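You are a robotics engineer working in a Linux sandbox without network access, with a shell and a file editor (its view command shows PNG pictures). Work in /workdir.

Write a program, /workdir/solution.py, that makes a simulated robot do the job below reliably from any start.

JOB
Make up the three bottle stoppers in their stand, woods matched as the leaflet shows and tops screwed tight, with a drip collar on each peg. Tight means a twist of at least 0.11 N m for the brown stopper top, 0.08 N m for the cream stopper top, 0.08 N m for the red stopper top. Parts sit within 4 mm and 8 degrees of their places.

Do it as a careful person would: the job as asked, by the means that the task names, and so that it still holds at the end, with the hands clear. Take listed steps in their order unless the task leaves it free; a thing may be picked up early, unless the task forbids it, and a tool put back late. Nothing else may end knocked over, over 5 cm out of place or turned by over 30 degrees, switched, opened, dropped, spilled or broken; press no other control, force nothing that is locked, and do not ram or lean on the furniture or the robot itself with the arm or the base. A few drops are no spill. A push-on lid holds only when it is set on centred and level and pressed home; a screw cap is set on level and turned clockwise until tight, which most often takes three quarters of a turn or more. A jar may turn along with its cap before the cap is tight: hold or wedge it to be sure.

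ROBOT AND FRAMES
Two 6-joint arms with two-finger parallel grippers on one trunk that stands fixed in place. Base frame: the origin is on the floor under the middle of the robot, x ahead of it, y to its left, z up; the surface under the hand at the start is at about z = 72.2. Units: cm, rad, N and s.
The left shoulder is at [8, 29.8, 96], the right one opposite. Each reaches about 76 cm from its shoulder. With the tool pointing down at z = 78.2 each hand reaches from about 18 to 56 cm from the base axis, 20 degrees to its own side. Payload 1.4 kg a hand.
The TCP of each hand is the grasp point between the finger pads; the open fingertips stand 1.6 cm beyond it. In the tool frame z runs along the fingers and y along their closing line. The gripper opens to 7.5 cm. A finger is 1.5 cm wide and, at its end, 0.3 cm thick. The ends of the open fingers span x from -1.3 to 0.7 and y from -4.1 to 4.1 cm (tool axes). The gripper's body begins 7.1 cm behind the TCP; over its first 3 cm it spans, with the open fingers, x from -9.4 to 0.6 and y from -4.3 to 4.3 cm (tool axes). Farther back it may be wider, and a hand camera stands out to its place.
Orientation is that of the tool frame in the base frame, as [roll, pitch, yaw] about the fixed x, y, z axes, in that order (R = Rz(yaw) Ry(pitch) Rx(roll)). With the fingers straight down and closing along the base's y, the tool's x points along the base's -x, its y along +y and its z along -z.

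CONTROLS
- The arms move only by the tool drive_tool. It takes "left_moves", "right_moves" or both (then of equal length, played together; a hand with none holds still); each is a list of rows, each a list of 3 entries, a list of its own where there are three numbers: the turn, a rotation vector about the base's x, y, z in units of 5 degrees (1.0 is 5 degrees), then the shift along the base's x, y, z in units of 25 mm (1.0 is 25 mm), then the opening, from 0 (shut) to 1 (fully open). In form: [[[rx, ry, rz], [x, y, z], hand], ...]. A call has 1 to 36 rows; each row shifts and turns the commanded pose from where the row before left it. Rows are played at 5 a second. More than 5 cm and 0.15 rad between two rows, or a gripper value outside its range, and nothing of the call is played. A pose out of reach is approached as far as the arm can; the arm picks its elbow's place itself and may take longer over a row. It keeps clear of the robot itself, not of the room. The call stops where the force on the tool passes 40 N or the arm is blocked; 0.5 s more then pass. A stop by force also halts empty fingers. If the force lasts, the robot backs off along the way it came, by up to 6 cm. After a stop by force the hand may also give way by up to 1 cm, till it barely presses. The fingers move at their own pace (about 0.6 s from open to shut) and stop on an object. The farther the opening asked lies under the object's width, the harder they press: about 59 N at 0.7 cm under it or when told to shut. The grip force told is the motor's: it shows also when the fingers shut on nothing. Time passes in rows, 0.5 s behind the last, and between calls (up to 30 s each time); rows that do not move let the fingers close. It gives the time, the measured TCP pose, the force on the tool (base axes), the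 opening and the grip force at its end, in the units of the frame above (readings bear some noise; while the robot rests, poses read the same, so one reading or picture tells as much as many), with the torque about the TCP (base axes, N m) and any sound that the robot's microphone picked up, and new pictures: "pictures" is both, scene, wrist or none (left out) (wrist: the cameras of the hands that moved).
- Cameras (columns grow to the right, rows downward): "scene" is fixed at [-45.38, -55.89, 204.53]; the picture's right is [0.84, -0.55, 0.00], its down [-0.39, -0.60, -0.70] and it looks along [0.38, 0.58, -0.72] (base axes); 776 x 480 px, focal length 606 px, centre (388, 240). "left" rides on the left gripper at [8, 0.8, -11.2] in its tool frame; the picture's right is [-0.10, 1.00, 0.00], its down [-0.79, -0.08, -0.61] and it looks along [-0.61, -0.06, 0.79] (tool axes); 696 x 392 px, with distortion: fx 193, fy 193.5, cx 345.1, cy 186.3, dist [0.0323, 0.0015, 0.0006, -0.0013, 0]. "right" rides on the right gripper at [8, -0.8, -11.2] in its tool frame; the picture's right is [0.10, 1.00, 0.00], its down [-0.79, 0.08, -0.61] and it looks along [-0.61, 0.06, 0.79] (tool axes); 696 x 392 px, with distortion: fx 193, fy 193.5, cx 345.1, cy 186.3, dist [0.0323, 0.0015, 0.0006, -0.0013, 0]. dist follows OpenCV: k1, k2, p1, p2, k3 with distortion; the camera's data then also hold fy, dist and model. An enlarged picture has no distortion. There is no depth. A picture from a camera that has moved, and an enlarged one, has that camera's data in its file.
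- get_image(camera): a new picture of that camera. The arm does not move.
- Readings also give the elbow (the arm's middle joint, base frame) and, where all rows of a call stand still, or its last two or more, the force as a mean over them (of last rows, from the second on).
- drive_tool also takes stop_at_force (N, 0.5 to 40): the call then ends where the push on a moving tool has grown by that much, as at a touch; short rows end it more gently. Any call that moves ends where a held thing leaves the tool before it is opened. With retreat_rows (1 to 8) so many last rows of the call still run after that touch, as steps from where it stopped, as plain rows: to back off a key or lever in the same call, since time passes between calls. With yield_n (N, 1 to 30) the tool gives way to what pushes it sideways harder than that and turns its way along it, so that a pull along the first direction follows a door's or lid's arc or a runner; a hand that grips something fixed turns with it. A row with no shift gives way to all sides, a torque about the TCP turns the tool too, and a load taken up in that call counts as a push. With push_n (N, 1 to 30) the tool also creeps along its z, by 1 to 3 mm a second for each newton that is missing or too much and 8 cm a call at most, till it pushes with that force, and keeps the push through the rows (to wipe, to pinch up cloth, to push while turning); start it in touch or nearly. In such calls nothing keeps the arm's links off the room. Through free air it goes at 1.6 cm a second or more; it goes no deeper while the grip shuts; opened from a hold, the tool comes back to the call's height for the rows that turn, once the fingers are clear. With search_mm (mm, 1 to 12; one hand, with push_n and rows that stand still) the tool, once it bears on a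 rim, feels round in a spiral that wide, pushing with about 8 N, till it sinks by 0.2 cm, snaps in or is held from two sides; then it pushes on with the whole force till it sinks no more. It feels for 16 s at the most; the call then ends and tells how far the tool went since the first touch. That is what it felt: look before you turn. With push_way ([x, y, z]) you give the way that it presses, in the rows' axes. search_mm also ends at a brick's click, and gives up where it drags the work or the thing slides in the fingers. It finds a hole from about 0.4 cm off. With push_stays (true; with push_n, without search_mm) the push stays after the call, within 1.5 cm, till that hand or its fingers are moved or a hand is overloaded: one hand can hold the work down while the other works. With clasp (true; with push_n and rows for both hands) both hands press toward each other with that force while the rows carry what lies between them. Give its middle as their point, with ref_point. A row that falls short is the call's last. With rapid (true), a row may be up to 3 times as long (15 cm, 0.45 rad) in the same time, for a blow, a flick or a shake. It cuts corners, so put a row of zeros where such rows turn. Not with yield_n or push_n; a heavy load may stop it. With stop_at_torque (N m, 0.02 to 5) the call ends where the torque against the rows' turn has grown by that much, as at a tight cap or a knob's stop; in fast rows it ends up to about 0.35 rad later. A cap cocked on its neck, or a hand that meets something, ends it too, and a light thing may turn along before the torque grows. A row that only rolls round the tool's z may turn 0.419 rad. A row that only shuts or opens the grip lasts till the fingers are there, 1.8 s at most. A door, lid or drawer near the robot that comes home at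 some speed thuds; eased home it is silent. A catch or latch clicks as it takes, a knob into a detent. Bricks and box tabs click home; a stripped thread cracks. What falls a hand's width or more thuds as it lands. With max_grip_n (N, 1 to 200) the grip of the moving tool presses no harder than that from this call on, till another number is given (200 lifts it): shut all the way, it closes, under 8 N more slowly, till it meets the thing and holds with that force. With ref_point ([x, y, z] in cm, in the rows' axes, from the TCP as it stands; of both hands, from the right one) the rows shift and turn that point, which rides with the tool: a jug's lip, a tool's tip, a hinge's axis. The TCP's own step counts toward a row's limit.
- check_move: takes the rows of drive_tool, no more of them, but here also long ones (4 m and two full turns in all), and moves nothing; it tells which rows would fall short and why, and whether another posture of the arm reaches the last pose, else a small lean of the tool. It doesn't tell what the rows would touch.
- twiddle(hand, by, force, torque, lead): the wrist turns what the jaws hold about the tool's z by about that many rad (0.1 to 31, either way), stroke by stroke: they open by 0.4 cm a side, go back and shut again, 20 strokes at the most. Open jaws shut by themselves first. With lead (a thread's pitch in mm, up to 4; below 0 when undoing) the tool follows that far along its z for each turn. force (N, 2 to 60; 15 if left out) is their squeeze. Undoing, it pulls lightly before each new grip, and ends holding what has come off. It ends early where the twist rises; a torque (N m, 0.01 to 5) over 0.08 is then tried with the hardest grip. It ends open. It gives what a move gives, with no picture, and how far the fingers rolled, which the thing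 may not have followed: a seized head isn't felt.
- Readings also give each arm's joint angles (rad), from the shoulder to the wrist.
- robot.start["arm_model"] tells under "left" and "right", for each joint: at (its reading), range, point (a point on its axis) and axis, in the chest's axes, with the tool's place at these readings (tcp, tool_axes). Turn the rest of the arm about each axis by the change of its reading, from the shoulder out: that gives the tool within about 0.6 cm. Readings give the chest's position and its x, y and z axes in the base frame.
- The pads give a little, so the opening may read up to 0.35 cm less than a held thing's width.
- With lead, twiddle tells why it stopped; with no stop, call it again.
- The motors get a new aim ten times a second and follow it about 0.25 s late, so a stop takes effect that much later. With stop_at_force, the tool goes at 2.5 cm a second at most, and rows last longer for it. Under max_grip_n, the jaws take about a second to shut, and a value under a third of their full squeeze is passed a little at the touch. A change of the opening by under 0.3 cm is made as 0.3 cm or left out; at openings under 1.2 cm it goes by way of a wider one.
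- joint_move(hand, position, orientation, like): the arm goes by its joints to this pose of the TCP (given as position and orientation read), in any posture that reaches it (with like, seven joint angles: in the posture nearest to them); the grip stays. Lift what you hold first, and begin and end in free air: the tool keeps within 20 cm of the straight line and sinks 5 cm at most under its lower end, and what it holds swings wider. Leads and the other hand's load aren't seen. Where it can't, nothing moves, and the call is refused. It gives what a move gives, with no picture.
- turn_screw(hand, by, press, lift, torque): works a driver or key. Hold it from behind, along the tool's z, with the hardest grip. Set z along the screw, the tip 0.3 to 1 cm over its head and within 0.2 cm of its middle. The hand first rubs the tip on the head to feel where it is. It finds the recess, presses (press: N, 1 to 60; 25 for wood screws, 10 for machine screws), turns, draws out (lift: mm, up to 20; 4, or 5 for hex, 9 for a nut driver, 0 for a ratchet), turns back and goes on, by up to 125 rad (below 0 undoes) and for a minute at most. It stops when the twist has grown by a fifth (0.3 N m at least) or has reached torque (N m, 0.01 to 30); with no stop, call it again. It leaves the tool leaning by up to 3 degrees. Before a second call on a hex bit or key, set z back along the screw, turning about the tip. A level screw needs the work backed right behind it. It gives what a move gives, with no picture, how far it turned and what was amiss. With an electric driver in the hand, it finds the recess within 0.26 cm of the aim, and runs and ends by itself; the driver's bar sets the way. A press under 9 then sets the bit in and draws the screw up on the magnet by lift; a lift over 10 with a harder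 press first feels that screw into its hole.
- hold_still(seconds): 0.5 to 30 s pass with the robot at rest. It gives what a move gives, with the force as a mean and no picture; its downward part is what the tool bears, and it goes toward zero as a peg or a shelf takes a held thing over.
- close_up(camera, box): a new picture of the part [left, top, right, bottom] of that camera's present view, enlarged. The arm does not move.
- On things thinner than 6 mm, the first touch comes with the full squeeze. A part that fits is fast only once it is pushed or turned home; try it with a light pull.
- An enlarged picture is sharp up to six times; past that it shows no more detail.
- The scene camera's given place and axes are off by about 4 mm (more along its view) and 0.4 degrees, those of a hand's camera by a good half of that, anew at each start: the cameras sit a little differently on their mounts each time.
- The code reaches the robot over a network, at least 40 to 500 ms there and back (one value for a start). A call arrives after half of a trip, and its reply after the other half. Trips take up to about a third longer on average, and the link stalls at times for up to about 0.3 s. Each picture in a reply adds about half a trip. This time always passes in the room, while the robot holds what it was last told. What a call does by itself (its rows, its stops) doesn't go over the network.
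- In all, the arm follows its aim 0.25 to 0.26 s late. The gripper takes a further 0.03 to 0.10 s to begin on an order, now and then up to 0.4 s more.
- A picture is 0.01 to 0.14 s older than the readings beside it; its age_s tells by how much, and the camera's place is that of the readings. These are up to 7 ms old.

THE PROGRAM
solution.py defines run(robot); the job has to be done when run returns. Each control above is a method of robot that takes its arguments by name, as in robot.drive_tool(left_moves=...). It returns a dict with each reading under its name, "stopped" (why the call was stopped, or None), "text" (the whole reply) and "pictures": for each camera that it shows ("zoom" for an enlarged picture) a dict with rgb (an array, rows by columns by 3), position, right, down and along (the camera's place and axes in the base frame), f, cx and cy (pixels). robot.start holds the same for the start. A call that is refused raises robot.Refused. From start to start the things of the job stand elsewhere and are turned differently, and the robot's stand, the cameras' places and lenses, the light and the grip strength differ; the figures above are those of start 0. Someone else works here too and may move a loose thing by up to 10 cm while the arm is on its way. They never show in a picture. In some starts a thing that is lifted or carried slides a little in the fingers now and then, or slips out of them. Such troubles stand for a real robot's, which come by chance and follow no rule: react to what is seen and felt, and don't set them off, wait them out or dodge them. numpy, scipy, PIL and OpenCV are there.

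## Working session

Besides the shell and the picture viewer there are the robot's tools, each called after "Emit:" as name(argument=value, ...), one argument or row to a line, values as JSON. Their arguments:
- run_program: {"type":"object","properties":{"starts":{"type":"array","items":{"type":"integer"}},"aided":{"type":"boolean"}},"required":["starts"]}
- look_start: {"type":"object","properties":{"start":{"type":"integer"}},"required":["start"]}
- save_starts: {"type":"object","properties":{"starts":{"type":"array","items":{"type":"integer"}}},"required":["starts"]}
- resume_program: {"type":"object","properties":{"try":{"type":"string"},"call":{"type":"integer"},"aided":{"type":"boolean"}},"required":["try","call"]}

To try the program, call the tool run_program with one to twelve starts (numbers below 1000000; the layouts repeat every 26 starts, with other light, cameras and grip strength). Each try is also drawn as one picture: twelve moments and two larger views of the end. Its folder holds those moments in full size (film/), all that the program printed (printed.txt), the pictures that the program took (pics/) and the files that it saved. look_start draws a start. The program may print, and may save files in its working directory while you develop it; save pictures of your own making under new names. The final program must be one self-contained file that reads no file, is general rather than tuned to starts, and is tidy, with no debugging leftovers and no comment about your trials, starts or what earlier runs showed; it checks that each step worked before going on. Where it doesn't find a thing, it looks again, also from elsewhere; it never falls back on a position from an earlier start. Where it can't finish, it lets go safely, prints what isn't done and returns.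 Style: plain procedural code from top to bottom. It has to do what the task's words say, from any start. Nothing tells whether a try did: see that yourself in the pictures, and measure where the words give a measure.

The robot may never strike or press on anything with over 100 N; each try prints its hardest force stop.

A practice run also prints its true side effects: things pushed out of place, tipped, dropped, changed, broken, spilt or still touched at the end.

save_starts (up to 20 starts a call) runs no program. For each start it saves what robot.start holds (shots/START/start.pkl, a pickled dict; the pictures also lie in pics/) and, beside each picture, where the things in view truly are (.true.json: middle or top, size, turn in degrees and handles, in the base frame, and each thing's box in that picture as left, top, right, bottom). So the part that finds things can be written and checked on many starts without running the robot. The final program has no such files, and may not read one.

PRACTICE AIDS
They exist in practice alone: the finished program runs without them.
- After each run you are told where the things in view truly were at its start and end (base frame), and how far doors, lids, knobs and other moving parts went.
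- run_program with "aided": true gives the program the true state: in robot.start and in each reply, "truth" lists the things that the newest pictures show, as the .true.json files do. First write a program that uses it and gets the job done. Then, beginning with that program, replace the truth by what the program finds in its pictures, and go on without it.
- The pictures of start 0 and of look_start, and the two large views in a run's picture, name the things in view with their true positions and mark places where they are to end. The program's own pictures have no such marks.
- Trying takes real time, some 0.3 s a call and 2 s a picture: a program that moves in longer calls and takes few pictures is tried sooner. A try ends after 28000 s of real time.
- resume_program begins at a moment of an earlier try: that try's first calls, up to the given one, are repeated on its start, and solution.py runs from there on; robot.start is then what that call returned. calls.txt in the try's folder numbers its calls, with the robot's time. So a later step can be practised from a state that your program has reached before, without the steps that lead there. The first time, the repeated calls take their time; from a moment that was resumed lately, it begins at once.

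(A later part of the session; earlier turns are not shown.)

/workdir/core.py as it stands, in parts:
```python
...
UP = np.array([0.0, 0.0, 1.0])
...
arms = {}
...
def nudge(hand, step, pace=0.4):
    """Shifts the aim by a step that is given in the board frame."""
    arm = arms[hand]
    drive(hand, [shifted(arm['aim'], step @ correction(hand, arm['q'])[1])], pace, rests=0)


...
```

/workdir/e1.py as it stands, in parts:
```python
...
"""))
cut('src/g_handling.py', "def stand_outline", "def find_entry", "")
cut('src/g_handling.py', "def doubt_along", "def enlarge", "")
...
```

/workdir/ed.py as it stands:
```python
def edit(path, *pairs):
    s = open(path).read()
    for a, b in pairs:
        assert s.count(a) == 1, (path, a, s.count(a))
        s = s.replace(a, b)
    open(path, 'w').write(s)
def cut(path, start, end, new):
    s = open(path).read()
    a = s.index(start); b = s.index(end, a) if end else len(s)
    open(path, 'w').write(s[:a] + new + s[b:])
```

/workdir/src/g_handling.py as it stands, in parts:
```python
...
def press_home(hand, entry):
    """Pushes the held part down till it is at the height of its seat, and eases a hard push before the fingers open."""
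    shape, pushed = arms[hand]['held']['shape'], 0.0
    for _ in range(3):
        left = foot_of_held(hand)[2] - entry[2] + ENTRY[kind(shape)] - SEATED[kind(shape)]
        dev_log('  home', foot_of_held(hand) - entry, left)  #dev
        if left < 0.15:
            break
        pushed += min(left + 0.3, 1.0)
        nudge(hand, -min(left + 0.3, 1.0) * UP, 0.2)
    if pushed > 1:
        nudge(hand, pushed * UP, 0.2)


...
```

```bash
cd /workdir && cut -c1-250 runs/042_start65/log.txt | tail -22
```

```text
[131 165s]   steer 0.9 [ 0.02  0.21 -0.51] -> [-0.05  0.1  -0.16]
[132 166s]     W tcp [52.99 -1.34 83.24] lead [ 0.33 -0.12  0.63] F [-0.6, -0.1, -1.0] [([53.5, 4.0, 76.7], -90.0)] [([53.5, -1.8, 82.1], 1)]
[132 166s]   steer 0.5 [-0.05  0.1  -0.56] -> [ 0.    0.07 -0.09]
[132 166s] peck 0 from [-0.08 -0.06  0.59]
[133 167s]     W tcp [52.95 -1.44 81.49] lead [0.3  0.03 1.82] F [-0.3, 0.5, -1.0] [([53.5, 4.0, 76.7], -90.0)] [([53.5, -1.8, 80.4], 1)]
[133 167s]    at [-0.05 -0.17 -1.16]
[134 169s]     W tcp [52.97 -1.38 79.06] lead [ 0.2  -0.12  2.46] F [-0.7, -0.7, 3.1] [([53.5, 4.0, 76.7], -90.0)] [([53.5, -1.8, 78.0], 2)]
[134 169s]   home [-0.1  -0.09 -3.59] 0.21
[135 170s]     W tcp [52.96 -1.41 79.02] lead [ 0.29  0.   -0.4 ] F [-3.5, 2.5, 5.3] [([53.5, 4.0, 76.7], -90.0)] [([53.5, -1.8, 78.0], 2)]
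[135 170s]   home [-0.11 -0.11 -3.63] 0.17
[136 171s]     W tcp [53.   -1.42 79.  ] lead [ 0.22 -0.02 -1.02] F [-3.4, 1.5, 7.2] [([53.5, 4.0, 76.7], -90.0)] [([53.5, -1.8, 78.0], 2)]
[136 171s]   home [-0.06 -0.13 -3.65] 0.15
[137 172s]     W tcp [53.75 -1.77 79.  ] lead [-0.56  0.3  -1.66] F [-0.5, 0.4, 5.6] [([54.2, 3.7, 76.7], -88.0)] [([54.4, -2.2, 78.0], 4)]
[138 174s]     W tcp [53.79 -1.7  79.14] lead [-0.63  0.19 -2.44] F [0.7, -0.7, -1.3] [([54.2, 3.7, 76.7], -88.0)] [([54.4, -2.2, 78.0], 4)]
[139 175s]     W tcp [53.75 -1.68 79.09] lead [-0.5   0.28 -0.47] F [-1.6, 0.7, 0.7] [([54.2, 3.7, 76.7], -88.0)] [([54.4, -2.2, 77.7], 0)]
[140 176s]     W tcp [53.2  -1.43 83.66] lead [ 0.05  0.03 -5.04] F [4.1, -2.8, -2.6] [([54.2, 3.7, 76.7], -88.0)] [([54.4, -2.2, 77.7], 0)]
[142 178s]   follow None 0.53 164 [ 0.6  -0.31  0.05 -0.04  0.12  1.59]
[142 178s]   follow (2, 2, 0.15) 0.76 166 [ 0.75 -0.31 -0.04 -0.18 -0.06  1.64]
[142 178s]   by board 0.86 0.84
[142 178s] STAND [ 6.75 -0.31 -0.  ] 1.64 0.76 166 ['true [ 6.7 -0.3] -88.0']
[142 178s] sight left True 0.28 150 0.81 [ 0.05 -0.04  0.02  0.21  0.05 -0.08] 0.93
[143 178s] SEATED? steel cone right [np.float64(0.48), np.float64(0.5), np.float64(0.27), np.float64(0.19), np.float64(0.19)] 76 [ 0.05 -0.01  0.04] 0.54 err [0.02 0.09 0.05] tilt 0.0/0
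```

```bash
cd /workdir && export OMP_NUM_THREADS=1 && python - <<'E'
from ed import *
edit('src/g_handling.py',
('''    """Pushes the held part down till it is at the height of its seat, and eases a hard push before the fingers open."""
    shape, pushed = arms[hand]['held']['shape'], 0.0
    for _ in range(3):
''','''    """Pushes the held part down to its seat. A hard push drags the stand, so the last bit is left to its weight."""
    shape, pushed = arms[hand]['held']['shape'], 0.0
    for near_enough in (0.15, 0.55, 0.55):
'''),
('''        if left < 0.15:
            break
        pushed += min(left + 0.3, 1.0)
        nudge(hand, -min(left + 0.3, 1.0) * UP, 0.2)
''','''        if left < near_enough:
            break
        push = min(left + 0.2, 1.0)
        nudge(hand, -push * UP, 0.2)
        pushed += push
'''))
E
python build.py && cat brief.py
```

```text
import sys, glob, re
# brief.py RUN : one compact line per step
for d in sorted(glob.glob(f'runs/{sys.argv[1]}*')):
    try: L = open(d + '/log.txt').read().splitlines()
    except Exception: print(d, 'no log'); continue
    out = []; pecks = 0; strokes = None
    def flush():
        global pecks
        if pecks: out.append(f'p{pecks}')
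        pecks = 0
    for l in L:
        m = re.match(r'\[(\d+) (\d+)s\] +(.*)', l)
        if not m: continue
        n, t, s = m.groups(); s = re.sub(r'np.float64', '', s); w = s.split()
        if w[0] == 'peck': pecks += 1; continue
        if w[0] in ('STEP', 'TROUBLE', 'LIFTED?', 'SEATED?', 'MEET'): flush()
        if w[0] == 'STEP': out.append(f'| {n}:' + w[2][0] + '.' + ''.join(x[:3] for x in w[3:]))
        elif w[0] == 'PLAN':
            i = [k for k, x in enumerate(w) if x in ('left', 'right')][0]
            out.append(w[i][0].upper() + (f'({w[i+1]})' if float(w[i+1]) > 2 else ''))
        elif w[0] == 'PUT': out.append('put')
        elif w[0] == 'TROUBLE' or s.startswith('MEET TROUBLE'):
            s = s.replace('TROUBLE ', '').replace('the ', '').replace('was stopped: stopped ', '')[:75]
            if out and out[-1].endswith(s + ']'): continue
            out.append(f'[!!{n} {s}]')
        elif w[0] == 'LIFTED?':
            v = [float(x) for x in re.findall(r'[\d.]+', s.split(']')[0])]
            if v[0] + v[1] - v[2] - v[3] < 0.5: out.append(f'lift{v}')
        elif w[0] == 'twist': strokes = (w[1], w[2])
        elif w[0] == 'TIGHT?': out.append(f's{strokes[0]}:{strokes[1]}')
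        elif w[0] == 'call' and 'STOPPED' not in s and 'stops so far' not in s: out.append(f'<{n} {s[5:130]}>')
        elif w[0] == 'route': out.append(f'<{n} route {w[2]}>')
    print('==', d, L[-1].split(']')[0][1:], ' '.join(out))
```

Emit:
run_program(
  starts=[66,67,68,69,70,71,72,73,74,75,76,77],
)

```text
start 66: the program ran to its end; ended at 1147 s after 821 calls; force stops 0; side effects: none; picture: runs/043_start66/film.png
truly, at the start (base frame, cm): steel stopper cone middle [49.0, 28.0, 77.3], turned 70.0 degrees; cream spacer ring middle [49.1, 22.6, 74.2], turned -108.0 degrees; steel stopper cone middle [36.6, 30.8, 77.3], turned -114.0 degrees; red spacer ring middle [58.1, 23.5, 74.2], turned -80.0 degrees; steel stopper cone middle [40.8, 20.5, 77.3], turned 32.0 degrees; brown spacer ring middle [34.8, 18.8, 74.2], turned 121.0 degrees; wide drip collar middle [36.1, -28.9, 74.4], turned 27.0 degrees; wide drip collar middle [32.0, -18.0, 74.4], turned -91.0 degrees; brown stopper top middle [66.5, -1.5, 73.9], turned -8.0 degrees; cream stopper top middle [51.0, -31.0, 75.1], turned -132.0 degrees; red stopper top middle [52.6, -39.0, 75.2], turned 66.0 degrees; stopper parts board middle [47.5, -6.0, 74.8], turned -90.0 degrees; walnut stopper stand middle [53.5, -6.0, 76.7], turned -90.0 degrees
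truly, at the end (base frame, cm): steel stopper cone middle [53.6, -11.8, 77.7], turned 13.0 degrees; cream spacer ring middle [53.5, -0.2, 79.8], turned 10.0 degrees; steel stopper cone middle [53.4, -6.0, 77.7], turned -33.0 degrees; red spacer ring middle [53.5, -6.0, 79.8], turned 64.0 degrees; steel stopper cone middle [53.5, -0.3, 77.7], turned -150.0 degrees; brown spacer ring middle [53.6, -11.8, 79.8], turned -87.0 degrees; wide drip collar middle [53.5, -16.9, 78.6], turned -124.0 degrees; wide drip collar middle [53.4, 4.9, 78.6], turned -91.0 degrees; brown stopper top middle [53.5, -0.3, 82.8], turned -15.0 degrees; cream stopper top middle [53.4, -6.0, 83.0], turned 146.0 degrees; red stopper top middle [53.6, -11.8, 82.4], turned 14.0 degrees; plywood offcut middle [-14.8, 60.0, 74.9], turned 3.0 degrees
All three stoppers are made up and tight, and both collars are on their pegs.

start 67: the program ran to its end; ended at 1274 s after 933 calls; force stops 0; side effects: none; picture: runs/043_start67/film.png
truly, at the start (base frame, cm): steel stopper cone middle [34.0, 34.5, 77.3], turned 107.0 degrees; cream spacer ring middle [42.5, 32.9, 74.2], turned -116.0 degrees; steel stopper cone middle [64.1, 33.7, 76.1], turned 15.0 degrees; red spacer ring middle [35.7, 29.6, 74.2], turned -2.0 degrees; steel stopper cone middle [60.8, 24.0, 77.3], turned 34.0 degrees; brown spacer ring middle [38.8, 42.2, 74.2], turned -170.0 degrees; wide drip collar middle [31.6, -19.3, 74.4], turned -70.0 degrees; wide drip collar middle [60.9, -28.3, 74.4], turned -173.0 degrees; brown stopper top middle [37.6, -7.9, 75.1], turned 173.0 degrees; cream stopper top middle [55.3, -21.9, 75.1], turned 173.0 degrees; red stopper top middle [44.7, 10.8, 75.2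], turned -109.0 degrees; stopper parts board middle [47.5, 4.0, 74.8], turned -90.0 degrees; walnut stopper stand middle [53.5, 4.0, 76.7], turned -90.0 degrees
truly, at the end (base frame, cm): steel stopper cone middle [53.5, 4.0, 77.7], turned 3.0 degrees; cream spacer ring middle [53.5, 9.8, 79.8], turned -71.0 degrees; red spacer ring middle [53.6, 4.1, 79.8], turned 173.0 degrees; steel stopper cone middle [53.5, -1.8, 77.7], turned 102.0 degrees; brown spacer ring middle [53.6, -1.7, 79.8], turned 94.0 degrees; wide drip collar middle [53.5, -6.9, 78.6], turned -51.0 degrees; wide drip collar middle [53.4, 14.9, 78.6], turned 72.0 degrees; brown stopper top middle [53.5, 9.8, 82.8], turned -175.0 degrees; cream stopper top middle [53.5, 4.0, 83.0], turned -87.0 degrees; red stopper top middle [53.5, -1.8, 82.4], turned -132.0 degrees
Trying again: the cream top is not where it was.
Trying again: the fingers did not close on the red collar.
All three stoppers are made up and tight, and both collars are on their pegs.

start 68: the program ran to its end; ended at 1122 s after 886 calls; force stops 0; side effects: none; picture: runs/043_start68/film.png
truly, at the start (base frame, cm): steel stopper cone middle [46.9, 33.3, 77.3], turned 75.0 degrees; cream spacer ring middle [29.9, 30.8, 74.2], turned -173.0 degrees; steel stopper cone middle [52.5, 30.5, 77.3], turned -154.0 degrees; red spacer ring middle [52.2, 39.4, 74.2], turned 95.0 degrees; steel stopper cone middle [28.9, 42.9, 77.3], turned -56.0 degrees; brown spacer ring middle [31.7, 37.7, 74.2], turned -176.0 degrees; wide drip collar middle [32.5, -16.0, 74.4], turned -170.0 degrees; wide drip collar middle [56.1, -19.5, 74.4], turned -139.0 degrees; brown stopper top middle [30.8, -33.0,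 75.1], turned 85.0 degrees; cream stopper top middle [29.7, -3.3, 75.1], turned 83.0 degrees; red stopper top middle [30.7, 8.9, 75.2], turned -32.0 degrees; stopper parts board middle [42.5, 4.0, 74.8], turned -90.0 degrees; walnut stopper stand middle [48.5, 4.0, 76.7], turned -90.0 degrees
truly, at the end (base frame, cm): steel stopper cone middle [48.4, 4.0, 77.7], turned 48.0 degrees; cream spacer ring middle [48.4, 9.8, 79.8], turned 103.0 degrees; steel stopper cone middle [48.4, 9.8, 77.7], turned 59.0 degrees; red spacer ring middle [48.5, 4.0, 79.8], turned 120.0 degrees; steel stopper cone middle [48.4, -1.8, 77.7], turned -169.0 degrees; brown spacer ring middle [48.5, -1.7, 79.8], turned 81.0 degrees; wide drip collar middle [48.4, -6.9, 78.6], turned 153.0 degrees; wide drip collar middle [48.3, 14.9, 78.6], turned 66.0 degrees; brown stopper top middle [48.4, 9.8, 82.8], turned -154.0 degrees; cream stopper top middle [48.4, 4.0, 83.0], turned 44.0 degrees; red stopper top middle [48.4, -1.8, 82.4], turned -156.0 degrees
Trying again: the right arm was stopped: stopped in row 4 (right hand): the held thing left the tool; the commanded pose is now the measured one.
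The cream top slipped out of the fingers.
All three stoppers are made up and tight, and both collars are on their pegs.

start 69: the program ran to its end; ended at 1254 s after 920 calls; force stops 0; side effects: none; picture: runs/043_start69/film.png
truly, at the start (base frame, cm): steel stopper cone middle [55.1, 31.3, 77.3], turned -92.0 degrees; cream spacer ring middle [64.3, 23.0, 73.8], turned -60.0 degrees; steel stopper cone middle [35.6, 42.7, 77.3], turned -170.0 degrees; red spacer ring middle [42.8, 30.0, 74.2], turned 81.0 degrees; steel stopper cone middle [67.5, 32.2, 73.4], turned -86.0 degrees; brown spacer ring middle [54.5, 40.8, 74.2], turned -49.0 degrees; wide drip collar middle [30.6, -15.2, 74.1], turned 18.0 degrees; wide drip collar middle [55.1, -33.6, 74.4], turned 70.0 degrees; brown stopper top middle [33.8, -4.1, 75.1], turned -89.0 degrees; cream stopper top middle [54.3, -19.7, 75.1], turned -145.0 degrees; red stopper top middle [39.9, -35.7, 75.2], turned 41.0 degrees
truly, at the end (base frame, cm): steel stopper cone middle [53.5, 3.9, 77.7], turned 169.0 degrees; cream spacer ring middle [53.6, 9.8, 79.8], turned -74.0 degrees; steel stopper cone middle [53.5, -1.9, 77.7], turned 81.0 degrees; red spacer ring middle [53.4, 4.0, 79.8], turned -67.0 degrees; steel stopper cone middle [53.6, 9.7, 77.7], turned -37.0 degrees; brown spacer ring middle [53.5, -2.0, 79.8], turned 132.0 degrees; wide drip collar middle [53.6, -7.0, 78.6], turned -37.0 degrees; wide drip collar middle [53.5, 14.8, 78.6], turned 10.0 degrees; brown stopper top middle [53.6, 9.7, 82.8], turned -160.0 degrees; cream stopper top middle [53.5, 3.9, 83.0], turned 62.0 degrees; red stopper top middle [53.5, -1.9, 82.4], turned 88.0 degrees
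Trying again: the left arm was stopped: stopped in row 2 (left hand): the held thing left the tool; the commanded pose is now the measured one.
The steel cone slipped out of the fingers.
Trying again: the cream top is not where it was.
All three stoppers are made up and tight, and both collars are on their pegs.

start 70: the program ran to its end; ended at 1065 s after 885 calls; force stops 0; side effects: none; picture: runs/043_start70/film.png
truly, at the start (base frame, cm): steel stopper cone middle [58.0, 30.3, 77.3], turned 140.0 degrees; cream spacer ring middle [29.6, 38.7, 74.2], turned 16.0 degrees; steel stopper cone middle [49.7, 21.0, 75.5], turned -129.0 degrees; red spacer ring middle [47.2, 38.1, 74.2], turned -166.0 degrees; steel stopper cone middle [57.6, 38.7, 74.6], turned 27.0 degrees; brown spacer ring middle [49.4, 32.6, 74.2], turned -9.0 degrees; wide drip collar middle [56.8, -4.5, 74.4], turned -5.0 degrees; wide drip collar middle [37.5, -32.8, 74.4], turned 21.0 degrees; brown stopper top middle [53.1, -16.6, 75.1], turned -117.0 degrees; cream stopper top middle [30.0, 4.1, 75.1], turned -119.0 degrees; red stopper top middle [36.3, -0.5, 75.2], turned -30.0 degrees; stopper parts board middle [42.5, 4.0, 74.8], turned -90.0 degrees; walnut stopper stand middle [48.5, 3.9, 76.7], turned -90.0 degrees
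truly, at the end (base frame, cm): steel stopper cone middle [48.6, -1.8, 77.7], turned 123.0 degrees; cream spacer ring middle [48.7, 9.8, 79.8], turned -74.0 degrees; steel stopper cone middle [48.5, 9.8, 77.7], turned 14.0 degrees; red spacer ring middle [48.6, 4.0, 79.8], turned -35.0 degrees; steel stopper cone middle [48.6, 4.0, 77.7], turned 172.0 degrees; brown spacer ring middle [48.6, -1.8, 79.8], turned -127.0 degrees; wide drip collar middle [48.6, -6.9, 78.6], turned 19.0 degrees; wide drip collar middle [48.5, 14.9, 78.6], turned 146.0 degrees; brown stopper top middle [48.5, 9.8, 82.8], turned -143.0 degrees; cream stopper top middle [48.6, 4.0, 83.0], turned -114.0 degrees; red stopper top middle [48.6, -1.8, 82.4], turned -27.0 degrees
Trying again: the cream top is not where it was.
All three stoppers are made up and tight, and both collars are on their pegs.

start 71: the program ran to its end; ended at 1178 s after 809 calls; force stops 0; side effects: none; picture: runs/043_start71/film.png
truly, at the start (base frame, cm): steel stopper cone middle [34.0, 37.0, 77.3], turned 159.0 degrees; cream spacer ring middle [47.4, 35.8, 74.2], turned 1.0 degrees; steel stopper cone middle [35.9, 21.6, 77.3], turned 59.0 degrees; red spacer ring middle [54.7, 36.2, 74.2], turned 89.0 degrees; steel stopper cone middle [56.7, 25.6, 77.3], turned -59.0 degrees; brown spacer ring middle [65.3, 22.9, 73.7], turned -81.0 degrees; wide drip collar middle [40.3, -40.2, 74.4], turned -46.0 degrees; wide drip collar middle [64.4, -23.2, 74.1], turned 155.0 degrees; brown stopper top middle [53.2, -26.5, 75.1], turned 99.0 degrees; red stopper top middle [44.2, -29.3, 75.2], turned -57.0 degrees; stopper parts board middle [47.5, -1.0, 74.8], turned -90.0 degrees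; walnut stopper stand middle [53.5, -1.0, 76.7], turned -90.0 degrees
truly, at the end (base frame, cm): steel stopper cone middle [53.4, -1.1, 77.7], turned 34.0 degrees; cream spacer ring middle [53.5, 4.7, 79.8], turned 64.0 degrees; steel stopper cone middle [53.4, -6.8, 77.7], turned 100.0 degrees; red spacer ring middle [53.4, -1.1, 79.8], turned -65.0 degrees; steel stopper cone middle [53.5, 4.7, 77.7], turned -75.0 degrees; brown spacer ring middle [53.5, -6.8, 79.8], turned -66.0 degrees; wide drip collar middle [53.4, 9.8, 78.6], turned -66.0 degrees; wide drip collar middle [53.5, -11.9, 78.6], turned -163.0 degrees; brown stopper top middle [53.5, 4.7, 82.8], turned 173.0 degrees; cream stopper top middle [53.4, -1.1, 83.0], turned 163.0 degrees; red stopper top middle [53.4, -6.8, 82.4], turned -106.0 degrees
All three stoppers are made up and tight, and both collars are on their pegs.

start 72: the program ran to its end; ended at 1014 s after 834 calls; force stops 0; side effects: none; picture: runs/043_start72/film.png
truly, at the start (base frame, cm): steel stopper cone middle [32.7, 46.1, 77.3], turned 58.0 degrees; cream spacer ring middle [43.1, 37.3, 74.2], turned -35.0 degrees; steel stopper cone middle [28.0, 38.8, 77.3], turned -166.0 degrees; red spacer ring middle [49.3, 36.6, 74.2], turned 146.0 degrees; steel stopper cone middle [43.5, 47.9, 77.3], turned -147.0 degrees; brown spacer ring middle [57.8, 35.5, 74.2], turned -111.0 degrees; wide drip collar middle [49.3, -21.0, 74.4], turned -97.0 degrees; wide drip collar middle [37.3, -14.5, 74.4], turned 28.0 degrees; brown stopper top middle [53.3, -11.9, 75.1], turned 25.0 degrees; cream stopper top middle [63.6, 2.3, 73.8], turned 157.0 degrees; red stopper top middle [57.8, -4.6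, 75.2], turned 16.0 degrees
truly, at the end (base frame, cm): steel stopper cone middle [48.4, 3.2, 77.7], turned -169.0 degrees; cream spacer ring middle [48.5, 14.8, 79.8], turned -78.0 degrees; steel stopper cone middle [48.5, 9.0, 77.7], turned -3.0 degrees; red spacer ring middle [48.6, 9.1, 79.8], turned -84.0 degrees; steel stopper cone middle [48.5, 14.8, 77.7], turned -107.0 degrees; brown spacer ring middle [48.5, 3.2, 79.8], turned -54.0 degrees; wide drip collar middle [48.5, -1.9, 78.6], turned 3.0 degrees; wide drip collar middle [48.4, 19.9, 78.6], turned 0.0 degrees; brown stopper top middle [48.5, 14.8, 82.8], turned -17.0 degrees; cream stopper top middle [48.5, 9.0, 83.0], turned 164.0 degrees; red stopper top middle [48.4, 3.2, 82.4], turned 13.0 degrees
Trying again: the cream top is not where it was.
All three stoppers are made up and tight, and both collars are on their pegs.

start 73: the program ran to its end; ended at 1165 s after 840 calls; force stops 0; side effects: none; picture: runs/043_start73/film.png
truly, at the start (base frame, cm): steel stopper cone middle [36.2, 21.6, 77.3], turned -142.0 degrees; cream spacer ring middle [29.4, 8.8, 74.2], turned 53.0 degrees; steel stopper cone middle [30.2, 18.8, 77.3], turned -169.0 degrees; red spacer ring middle [57.7, 19.2, 74.2], turned -107.0 degrees; steel stopper cone middle [49.0, 15.0, 77.3], turned 57.0 degrees; brown spacer ring middle [45.9, 22.7, 74.2], turned -102.0 degrees; wide drip collar middle [32.5, -50.5, 74.4], turned -145.0 degrees; wide drip collar middle [27.1, -34.5, 74.4], turned -86.0 degrees; brown stopper top middle [32.1, -19.5, 75.1], turned -11.0 degrees; cream stopper top middle [33.8, -37.7, 75.1], turned -151.0 degrees; red stopper top middle [55.9,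 -37.3, 75.2], turned 43.0 degrees; stopper parts board middle [42.5, -11.0, 74.8], turned -90.0 degrees; walnut stopper stand middle [48.5, -11.0, 76.7], turned -90.0 degrees
truly, at the end (base frame, cm): steel stopper cone middle [48.6, -11.0, 77.7], turned -169.0 degrees; cream spacer ring middle [48.6, -5.2, 79.8], turned -169.0 degrees; steel stopper cone middle [48.6, -5.2, 77.7], turned -101.0 degrees; red spacer ring middle [48.7, -11.0, 79.8], turned 127.0 degrees; steel stopper cone middle [48.5, -16.8, 77.7], turned 104.0 degrees; brown spacer ring middle [48.5, -16.9, 79.8], turned 108.0 degrees; wide drip collar middle [48.6, 0.0, 78.6], turned 155.0 degrees; wide drip collar middle [48.5, -22.0, 78.6], turned -82.0 degrees; brown stopper top middle [48.6, -5.2, 82.8], turned -133.0 degrees; cream stopper top middle [48.6, -11.0, 83.0], turned 136.0 degrees; red stopper top middle [48.5, -16.8, 82.4], turned -72.0 degrees
Trying again: the red top is not where it was.
All three stoppers are made up and tight, and both collars are on their pegs.

start 74: the program ran to its end; ended at 1007 s after 832 calls; force stops 0; side effects: none; picture: runs/043_start74/film.png
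truly, at the start (base frame, cm): steel stopper cone middle [32.3, 28.9, 77.3], turned 25.0 degrees; cream spacer ring middle [47.3, 39.0, 74.2], turned 23.0 degrees; steel stopper cone middle [48.1, 29.9, 77.3], turned -177.0 degrees; red spacer ring middle [36.2, 38.3, 74.2], turned -90.0 degrees; steel stopper cone middle [48.1, 23.1, 77.3], turned -95.0 degrees; brown spacer ring middle [39.5, 31.8, 74.2], turned -123.0 degrees; wide drip collar middle [38.7, -32.9, 74.4], turned -148.0 degrees; wide drip collar middle [41.9, 3.3, 74.4], turned -125.0 degrees; brown stopper top middle [45.6, -19.2, 75.1], turned 54.0 degrees; cream stopper top middle [34.1, -2.8, 75.1], turned -38.0 degrees; red stopper top middle [72.3, -20.8, 73.9], turned -96.0 degrees; stopper parts board middle [47.5, 4.0, 74.8], turned -90.0 degrees; walnut stopper stand middle [53.5, 4.0, 76.7], turned -90.0 degrees
truly, at the end (base frame, cm): steel stopper cone middle [53.4, -1.9, 77.7], turned -169.0 degrees; cream spacer ring middle [53.5, 9.8, 79.8], turned -144.0 degrees; steel stopper cone middle [53.4, 9.8, 77.7], turned -105.0 degrees; red spacer ring middle [53.5, 4.1, 79.8], turned 108.0 degrees; steel stopper cone middle [53.5, 4.0, 77.7], turned 169.0 degrees; brown spacer ring middle [53.4, -1.9, 79.8], turned -98.0 degrees; wide drip collar middle [53.5, 14.9, 78.6], turned 149.0 degrees; wide drip collar middle [53.5, -6.9, 78.6], turned -56.0 degrees; brown stopper top middle [53.4, 9.8, 82.8], turned -51.0 degrees; cream stopper top middle [53.5, 4.0, 83.0], turned -135.0 degrees; red stopper top middle [53.4, -1.9, 82.4], turned 135.0 degrees
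All three stoppers are made up and tight, and both collars are on their pegs.

start 75: the program ran to its end; ended at 1038 s after 843 calls; force stops 0; side effects: none; picture: runs/043_start75/film.png
truly, at the start (base frame, cm): steel stopper cone middle [62.6, 27.8, 77.3], turned 176.0 degrees; cream spacer ring middle [42.7, 42.6, 74.2], turned -67.0 degrees; steel stopper cone middle [32.7, 31.6, 77.3], turned 102.0 degrees; red spacer ring middle [47.6, 32.5, 74.2], turned 75.0 degrees; steel stopper cone middle [55.1, 32.0, 77.3], turned 26.0 degrees; brown spacer ring middle [39.2, 31.7, 74.2], turned -45.0 degrees; wide drip collar middle [32.0, 5.3, 74.4], turned 90.0 degrees; wide drip collar middle [63.2, -25.2, 74.4], turned -160.0 degrees; brown stopper top middle [41.6, 4.8, 75.1], turned 118.0 degrees; cream stopper top middle [51.6, -35.0, 75.1], turned -133.0 degrees; red stopper top middle [43.1, -37.9, 74.2], turned -178.0 degrees; stopper parts board middle [47.5, 4.0, 74.8], turned -90.0 degrees; walnut stopper stand middle [53.5, 4.0, 76.7], turned -90.0 degrees
truly, at the end (base frame, cm): steel stopper cone middle [53.5, -1.7, 77.7], turned 56.0 degrees; cream spacer ring middle [53.5, 9.8, 79.8], turned 108.0 degrees; steel stopper cone middle [53.5, 9.8, 77.7], turned 79.0 degrees; red spacer ring middle [53.5, 4.0, 79.8], turned 31.0 degrees; steel stopper cone middle [53.5, 4.0, 77.7], turned -3.0 degrees; brown spacer ring middle [53.6, -1.7, 79.8], turned -152.0 degrees; wide drip collar middle [53.5, -6.8, 78.6], turned 30.0 degrees; wide drip collar middle [53.5, 14.9, 78.6], turned 107.0 degrees; brown stopper top middle [53.5, 9.8, 82.8], turned -173.0 degrees; cream stopper top middle [53.5, 4.0, 83.0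], turned 164.0 degrees; red stopper top middle [53.5, -1.7, 82.4], turned -102.0 degrees
All three stoppers are made up and tight, and both collars are on their pegs.

start 76: the program ran to its end; ended at 1019 s after 808 calls; force stops 0; side effects: none; picture: runs/043_start76/film.png
truly, at the start (base frame, cm): steel stopper cone middle [43.5, 37.9, 77.3], turned 75.0 degrees; cream spacer ring middle [50.8, 27.6, 74.2], turned 18.0 degrees; steel stopper cone middle [40.7, 25.5, 77.3], turned -47.0 degrees; red spacer ring middle [29.1, 34.6, 74.2], turned -93.0 degrees; steel stopper cone middle [61.6, 28.1, 73.4], turned 98.0 degrees; brown spacer ring middle [34.4, 34.8, 74.2], turned -149.0 degrees; wide drip collar middle [59.2, -24.7, 74.2], turned 107.0 degrees; wide drip collar middle [30.7, -31.7, 74.4], turned 105.0 degrees; brown stopper top middle [35.6, -49.5, 73.9], turned 106.0 degrees; cream stopper top middle [51.8, -34.5, 75.1], turned -147.0 degrees; red stopper top middle [38.9, -32.2, 75.2], turned 87.0 degrees; stopper parts board middle [42.5, -1.0, 74.8], turned -90.0 degrees; walnut stopper stand middle [48.5, -1.0, 76.7], turned -90.0 degrees
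truly, at the end (base frame, cm): steel stopper cone middle [48.7, -6.8, 77.7], turned -101.0 degrees; cream spacer ring middle [48.6, 4.8, 79.8], turned 132.0 degrees; steel stopper cone middle [48.7, -1.0, 77.7], turned 17.0 degrees; red spacer ring middle [48.7, -1.0, 79.8], turned -141.0 degrees; steel stopper cone middle [48.6, 4.8, 77.7], turned -142.0 degrees; brown spacer ring middle [48.7, -6.8, 79.8], turned 1.0 degrees; wide drip collar middle [48.6, 9.9, 78.6], turned 88.0 degrees; wide drip collar middle [48.7, -11.8, 78.6], turned -34.0 degrees; brown stopper top middle [48.6, 4.8, 82.8], turned 104.0 degrees; cream stopper top middle [48.7, -1.0, 83.0], turned -136.0 degrees; red stopper top middle [48.7, -6.8, 82.4], turned 106.0 degrees
All three stoppers are made up and tight, and both collars are on their pegs.

start 77: the program ran to its end; ended at 828 s after 659 calls; force stops 0; side effects: none; picture: runs/043_start77/film.png
truly, at the start (base frame, cm): steel stopper cone middle [53.0, 30.3, 77.3], turned 102.0 degrees; cream spacer ring middle [69.3, 20.6, 73.8], turned -73.0 degrees; steel stopper cone middle [40.0, 36.5, 77.3], turned 11.0 degrees; red spacer ring middle [51.7, 35.2, 74.2], turned -154.0 degrees; steel stopper cone middle [63.5, 24.4, 77.3], turned 140.0 degrees; brown spacer ring middle [43.5, 27.5, 74.2], turned -10.0 degrees; wide drip collar middle [58.5, -32.8, 74.4], turned -69.0 degrees; wide drip collar middle [47.0, -40.9, 74.4], turned 80.0 degrees; brown stopper top middle [47.3, -26.0, 75.1], turned -123.0 degrees; cream stopper top middle [72.0, -12.5, 73.8], turned 14.0 degrees; red stopper top middle [39.4, -11.4, 75.2], turned -170.0 degrees
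truly, at the end (base frame, cm): steel stopper cone middle [58.6, -1.0, 77.7], turned 101.0 degrees; cream spacer ring middle [58.5, 4.9, 79.8], turned -14.0 degrees; steel stopper cone middle [58.5, -6.8, 77.7], turned 50.0 degrees; red spacer ring middle [58.6, -1.0, 79.8], turned -153.0 degrees; steel stopper cone middle [58.5, 4.8, 77.7], turned 124.0 degrees; brown spacer ring middle [58.6, -6.8, 79.8], turned -124.0 degrees; wide drip collar middle [58.5, 10.0, 78.6], turned -148.0 degrees; wide drip collar middle [58.5, -11.8, 78.6], turned -140.0 degrees; brown stopper top middle [58.5, 4.8, 82.8], turned 174.0 degrees; cream stopper top middle [72.0, -12.5, 73.8], turned 14.0 degrees; red stopper top middle [58.5, -6.8, 82.4], turned 111.0 degrees; plywood offcut middle [-9.8, 65.0, 74.9], turned 3.0 degrees
Trying again: a pose is out of reach.
Trying again: a pose is out of reach.
Trying again: a pose is out of reach.
Trying again: a pose is out of reach.
Trying again: a pose is out of reach.
Trying again: a pose is out of reach.
Trying again: a pose is out of reach.
Not done: the middle top.
```

```bash
cd /workdir && python brief.py 043 | sed 's/ L p1//g; s/ R p1//g' | cut -c1-900
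```

```text
== runs/043_start66 820 1140s | 119:r.stecon | 150:m.stecon | 183:l.stecon | 216:m.redrin | 248:l.crerin | 280:r.brorin | 316:m.cretop R(3.64) put p1 | 460:r.redtop p1 | 576:l.brotop R(11.84) <576 route 0.73> put <588 route 0.69> p1 | 722:r.redcol | 756:l.redcol
== runs/043_start67 932 1268s | 121:r.stecon | 154:m.stecon | 186:l.stecon | 219:r.brorin | 251:m.redrin | 282:l.crerin | 313:l.brotop R p3 p1 | 456:m.cretop R(3.64) R(3.64) put R [!!485 cream top is not where it was] | 498:r.redtop p1 | 621:m.cretop R(4.58) put R p2 p1 | 769:l.redcol R(3.13) put L [!!799 fingers did not close on red collar] | 835:r.redcol | 866:l.redcol
== runs/043_start68 885 1117s | 115:r.stecon | 147:m.stecon | 178:l.stecon | 209:r.brorin | 241:m.redrin | 273:l.crerin | 304:l.brotop R(3.35) put R p2 p1 | 461:m.cretop R(3.64) [!!470 right arm in row 4 (right hand): held thing left tool; commanded pose is no] | 499:r.redtop R p2 p1 | 628:m.cretop L(4.49) put p1 | 767:l.redcol R(3.01) put | 822:r.redcol
== runs/043_start69 919 1248s | 115:r.stecon | 147:m.stecon | 178:l.stecon L(5.94) put [!!192 left arm in row 2 (left hand): held thing left tool; commanded pose is now ] | 206:l.stecon | 237:r.brorin | 270:m.redrin L(2.67) p1 | 301:l.crerin | 332:m.cretop R(3.23) put L [!!359 cream top is not where it was] | 426:r.redtop p1 | 552:l.brotop p1 | 683:m.cretop p1 | 799:l.redcol R(3.23) put | 855:r.redcol
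== runs/043_start70 884 1060s | 114:r.stecon | 147:m.stecon L(3.46) p1 | 178:l.stecon L(3.53) p1 | 210:r.brorin | 243:m.redrin | 274:l.crerin | 307:l.brotop R(3.44) put p1 | 451:m.cretop R(3.64) put [!!472 cream top is not where it was] | 485:r.redtop R p5 p1 | 645:m.cretop p1 | 768:l.redcol R(3.02) put | 821:r.redcol R(8.53) p1
== runs/043_start71 808 1171s | 100:r.stecon | 132:m.stecon | 164:l.stecon | 195:m.redrin | 226:l.crerin | 257:r.brorin L(6.86) put | 310:l.brotop p1 | 433:m.cretop R(3.82) put p1 | 570:r.redtop p1 | 690:l.redcol R(3.24) put | 744:r.redcol
== runs/043_start72 833 1010s | 118:r.stecon | 150:m.stecon | 181:l.stecon | 212:r.brorin | 243:m.redrin | 274:l.crerin | 305:l.brotop R(3.02) put p1 | 450:r.redtop R p2 p1 | 578:m.cretop R(14.53) put [!!599 cream top is not where it was] | 613:m.cretop L(2.22) p1 p1 | 737:r.redcol | 771:l.redcol
== runs/043_start73 839 1158s | 102:l.stecon | 135:r.stecon | 167:m.stecon | 199:l.crerin | 232:r.brorin | 264:m.redrin | 295:l.brotop R(3.27) put p1 | 438:m.cretop R(3.64) R(3.64) put p1 | 593:r.redtop R [!!597 red top is not where it was] | 628:r.redtop R p2 p1 | 760:l.redcol | 791:r.redcol
== runs/043_start74 831 1003s | 109:r.stecon | 140:m.stecon | 171:l.stecon | 203:r.brorin | 234:m.redrin | 265:l.crerin | 296:l.brotop R(3.21) put p1 | 440:m.cretop L(3.26) p2 p1 | 574:r.redtop R(8.89) put p1 | 715:l.redcol R(3.24) put | 768:r.redcol
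== runs/043_start75 842 1033s | 118:r.stecon | 150:m.stecon | 182:l.stecon | 214:r.brorin | 245:m.redrin | 276:l.crerin | 307:m.cretop R(3.64) put p1 | 458:l.brotop p1 | 581:r.redtop R(3.54) put p1 | 721:l.redcol R(3.16) put | 774:r.redcol
== runs/043_start76 807 1014s | 116:r.stecon | 148:m.stecon | 179:l.stecon L(3.57) put L | 235:r.brorin | 267:m.redrin L p3 | 319:l.crerin | 351:l.brotop p1 | 475:m.cretop p1 | 598:r.redtop p1 | 714:l.redcol R(2.67) p1 | 746:r.redcol
== runs/043_start77 658 822s | 107:r.stecon | 141:m.stecon | 172:l.stecon | 204:r.brorin | 237:m.redrin | 268:l.crerin L(6.89) p1 | 299:l.brotop p1 | 421:r.redtop p1 | 542:m.cretop R(13.47) [!!542 a pose is out of reach] | 542:m.cretop R(17.47) [!!542 a pose is out of reach] | 542:m.cretop R(21.47) [!!542 a pose is out of reach] | 542:m.cretop R(25.47) [!!542 a pose is out of reach] | 542:m.cretop R(29.47) [!!542 a pose is out of reach] | 542:m.cretop R(33.47) [!!542 a pose is out of reach] | 542:m.cretop R(37.47) [!!542 a pose is out of reach] | 542:l.redcol R(3.36) put | 596:r.redcol
```

```bash
cd /workdir && grep -n "cream top\|TROUBLE" runs/043_start77/log.txt | sed 's/np.float64//g' | cut -c1-200 | head -60; cat src/f_planning.py
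```

```text
27:[80 93s] found cream cream top [ 19.67 -11.47   0.37] axis [-0.28  0.94 -0.16] merit 0.28
223:[299 324s]    option cream top middle right 12.31
286:[421 502s]    option cream top middle right 12.4
349:[542 675s] STEP 2 middle cream top
350:[542 675s] PLAN cream top right 13.47 h32 l48 c-10 opening 6.6 stations 350
351:[542 675s] TROUBLE a pose is out of reach
354:[542 675s] STEP 2 middle cream top
355:[542 675s] PLAN cream top right 17.47 h32 l48 c-10 opening 6.6 stations 350
356:[542 675s] TROUBLE a pose is out of reach
359:[542 675s] STEP 2 middle cream top
360:[542 675s] PLAN cream top right 21.47 h32 l48 c-10 opening 6.6 stations 350
361:[542 675s] TROUBLE a pose is out of reach
364:[542 675s] STEP 2 middle cream top
365:[542 675s] PLAN cream top right 25.47 h32 l48 c-10 opening 6.6 stations 350
366:[542 675s] TROUBLE a pose is out of reach
369:[542 675s] STEP 2 middle cream top
370:[542 675s] PLAN cream top right 29.47 h32 l48 c-10 opening 6.6 stations 350
371:[542 675s] TROUBLE a pose is out of reach
374:[542 675s] STEP 2 middle cream top
375:[542 675s] PLAN cream top right 33.47 h32 l48 c-10 opening 6.6 stations 350
376:[542 675s] TROUBLE a pose is out of reach
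379:[542 675s] STEP 2 middle cream top
380:[542 675s] PLAN cream top right 37.47 h32 l48 c-10 opening 6.6 stations 350
381:[542 675s] TROUBLE a pose is out of reach
# ---------------------------------------------------------------- choosing grasps

# The height on each shape's axis where the pads take it, and the tilts at which it may be put down.
WAISTS = {'cone': 4.7, 'ring': 0.9, 'collar': 1.2, 'red top': 2.15, 'brown top': 2.7, 'cream top': 1.9}
RESTS = {'cone': (76,), 'ring': (0, 20), 'collar': (0, 20), 'red top': (0, 87), 'brown top': (0, 72),
         'cream top': (0, 90)}
WAISTS.update({shape: height + WAISTS[top] for shape, (top, height) in TOP_HEIGHTS.items()})
RESTS.update({shape: (82,) for shape in TOP_HEIGHTS})
REVERSIBLE = ('ring', 'collar')
# How much wider than a part the fingers open, what putting it down on the way costs, and a top's first turn (degrees).
SPARE = 1.5
REGRASP = 3.0
STROKE = 60


def tool_turns(cants, leans):
    """Tool axes of every heading and these leans, with the closing line so many degrees off level."""
    heading, cant, lean = np.radians(np.array(list(itertools.product(range(0, 360, 15), cants, leans))).T)
    return about_z(heading) @ about_x(cant) @ about_y(-lean) @ POINTING_DOWN


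# Far parts leave a narrow choice of leans, between the arm's reach and the camera's meeting the board.
LEVEL_TURNS = tool_turns([0], range(-35, 66, 5))
ALL_TURNS = tool_turns([0, -10, 10, -20, 20, -28, 28], [*range(-35, 41, 5), *np.arange(42, 53, 1.5), 55, 60, 65])


def waist(shape, pose):
    return pose[0] + WAISTS[shape] * pose[1][..., 2]


def lacking(have, least, ample):
    """The cost of having little room: none where it is ample, 1 at the least that will do, endless below that."""
    return np.where(have < least, np.inf, (np.maximum(ample - have, 0) / (ample - least)) ** 2)


def pose_costs(hand, poses, openings, but):
    """The cost of coming down to each tool pose, and how far short of it the fingers have to stop."""
    room = np.minimum(*[joint_room(rough_joints(hand, shifted(poses, height * UP))) for height in (0, 6)])
    costs, short = 3 * lacking(room, 0.04, 0.3), np.zeros(len(room))
    rows = np.nonzero(np.isfinite(costs) & (poses[1][:, 2, 2] < -0.25))[0]
    costs[np.setdiff1d(np.arange(len(room)), rows)] = np.inf
    if len(rows):
        balls = hand_balls(hand, np.broadcast_to(openings, room.shape)[rows])
        below, beside = gaps((poses[0][rows], poses[1][rows]), balls, but)
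        above = gaps((poses[0][rows] + 2.5 * UP, poses[1][rows]), balls, but)[1]
        short[rows] = np.maximum(0.2 - below, 0)
        costs[rows] += 2 * lacking(0.55 - short[rows], 0, 0.5) + 3 * lacking(np.minimum(beside, above), 0.2, 1.3)
    by_the_tips = np.maximum(-short * poses[1][:, 2, 2] - 0.1, 0)
    return costs + 35 * by_the_tips ** 2, short


def pinches(shape, pose, turns):
    """The tool poses that take a part under these turns, the openings that they need and the cost of their skew."""
    centre, closing = waist(shape, pose), turns[:, :, 1]
    across = (pose[0] + skin(shape) @ pose[1].T - centre) @ closing.T
    low, high = across.min(0), across.max(0)
    skew = np.arcsin(np.minimum(np.abs(closing @ pose[1][:, 2]), 1))
    costs = 4 * np.sin(2 * skew) ** 2 + skew + 6 * closing[:, 2] ** 2 + lacking(FULL_OPENING - high + low, 1.2, SPARE)
    places = centre + closing * (low + high)[:, None] / 2 - turns @ PAD
    return (places, turns), np.minimum(high - low + SPARE, FULL_OPENING), costs


def lies_in_hand(shape, axis, turns):
    """A number for the way that a part's axis lies in the hand under each turn."""
    x, y, z = (axis @ turns).T
    way = np.where(z > 0, -1, 1) if shape in REVERSIBLE else 1
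    lean, skew = np.degrees([np.arctan2(-way * x, -way * z), np.arcsin(np.clip(way * y, -1, 1))])
    return (np.rint(lean / 5) % 72 * 13 + np.rint(skew / 15) + 6).astype(int)


def seat_costs(hand, shape, seat, poses, openings, but):
    """The cost of seating a part from each tool pose. A top needs room for a stroke; the camera should look aslant."""
    costs = []
    for stroke in np.radians(np.linspace(0, -STROKE, 4)) if kind(shape) == 'top' else [0.0]:
        swung = compose((seat[0], about_z(stroke)), shifted(poses, -seat[0]))
        costs.append(pose_costs(hand, swung, openings, but)[0])
    return np.mean(costs, 0) + 1.5 * (1 + poses[1][:, 2, 2]) + 30 * np.maximum(poses[1][:, 2, 0], 0) ** 2


def clear_spots(part):
    """Places spread over the board where there is room to put a part down."""
    grid = np.array([(x, y, 1.5) for x in np.arange(-11, 11.1, 2) for y in np.arange(-35, 35.1, 2)])
    room = gaps((grid, np.eye(3)), np.zeros((1, 4)), [part])[1] - length(part['shape']) / 2
    spots = []
    for i in np.argsort(0.12 * grid[:, 0] - np.minimum(room, 6)):
        if room[i] > 2.0 and all(np.linalg.norm(grid[i, :2] - spot[:2]) > 8 for spot in spots):
            spots.append(grid[i] * (1, 1, 0))
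    return spots[:14]


def poses_on_spot(shape, spot, tilt):
    """The poses of every heading in which a tilted part touches the board with its waist over a spot."""
    lying = about_y(math.radians(tilt))
    centre = spot - ((skin(shape) - WAISTS[shape] * UP) @ lying.T)[:, 2].min() * UP
    headings = about_z(np.radians(range(0, 360 if tilt else 1, 15)))
    return [(centre - WAISTS[shape] * axes[:, 2], axes) for axes in headings @ lying]


def way_stations(part):
    """Resting poses to put a part down in, each with the cost of every turn of either hand there."""
    shape, stations = part['shape'], []
    for spot, tilt in itertools.product(clear_spots(part), RESTS[shape]):
        poses = poses_on_spot(shape, spot, tilt)
        tools = waist(shape, poses[0]) - LEVEL_TURNS @ PAD, LEVEL_TURNS
        costs = {hand: pose_costs(hand, tools, 6.5, [part])[0] for hand in SIDE}
        for pose in poses:
            skewed = pinches(shape, pose, LEVEL_TURNS)[2] + 0.5 * (0 < tilt < 45)
            stations.append(dict(pose=pose, costs={hand: costs[hand] + skewed for hand in SIDE},
                                 lies=lies_in_hand(shape, pose[1][:, 2], LEVEL_TURNS)))
    return stations


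def plan(part, seat):
    """The first grasp of the cheapest way to a seat, by way of stations where no one grasp serves at both ends.

    Grasps like those that have failed on the part cost more.
    """
    shape, pose = part['shape'], part['pose']
    turns = about_z(math.atan2(pose[1][1, 2], pose[1][0, 2])) @ ALL_TURNS
    poses, openings, skewed = pinches(shape, pose, turns)
    lies = lies_in_hand(shape, pose[1][:, 2], turns)
    seated, widths, _ = pinches(shape, shifted(seat, 0.4 * UP), LEVEL_TURNS)
    starts, to_come, stations = {}, {}, []
    for hand in SIDE:
        costs, short = pose_costs(hand, poses, openings, [part])
        for axes in [axes for other, taker, axes in world['failed'] if other is part and taker == hand]:
            costs = costs + 4 * np.exp(5 * (np.einsum('ijk,jk->i', turns, axes) - 3))
        starts[hand] = costs, short
        to_come[hand] = np.full(72 * 13, np.inf)
        np.minimum.at(to_come[hand], lies_in_hand(shape, UP, LEVEL_TURNS),
                      seat_costs(hand, shape, seat, seated, widths - 0.7, [part]))

    def cheapest():
        totals = {hand: starts[hand][0] + skewed + to_come[hand][lies] for hand in SIDE}
        return min((totals[hand].min(), hand, totals[hand].argmin()) for hand in SIDE)

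    if cheapest()[0] > REGRASP:
        stations = way_stations(part)
        for _ in range(3):
            for station in stations:
                onward = [station['costs'][hand] + to_come[hand][station['lies']] for hand in SIDE]
                station['to come'] = REGRASP + np.min(onward)
            for station, hand in itertools.product(stations, SIDE):
                np.minimum.at(to_come[hand], station['lies'], station['costs'][hand] + station['to come'])
    cost, hand, i = cheapest()
    grasp = poses[0][i] + starts[hand][1][i] * UP, turns[i]
    return dict(cost=cost, hand=hand, pose=grasp, opening=openings[i], stations=stations)


def holding_poses(hold, pose, step=10):
    """The tool poses that bring a held part to a pose, all round its axis."""
    spins = about_z(np.radians(np.arange(0, 360, step)))
    return compose((pose[0], pose[1] @ spins), inverse(hold))


def best_station(hand, part, hold, stations):
    """The cost, the part's pose and the tool's pose for putting a held part down where it is best taken on from."""
    best = math.inf, None, None
    for station in sorted(stations, key=lambda station: station['to come']):
        if station['to come'] < best[0]:
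            poses = holding_poses(hold, station['pose'])
            costs, short = pose_costs(hand, poses, 6.5, [part])
            i = costs.argmin()
            if costs[i] + station['to come'] < best[0]:
                best = costs[i] + station['to come'], station['pose'], (poses[0][i] + short[i] * UP, poses[1][i])
    return best


def best_seating(hand, part, hold, seat):
    """The cost and the tool's pose for bringing a held part to its seat."""
    poses = holding_poses(hold, shifted(seat, 0.4 * UP))
    costs = seat_costs(hand, part['shape'], seat, poses, 2 * max(r for r, _ in PROFILES[part['shape']]) + 0.8, [part])
    i = costs.argmin()
    return costs[i], (poses[0][i] - 0.4 * UP, poses[1][i])
```

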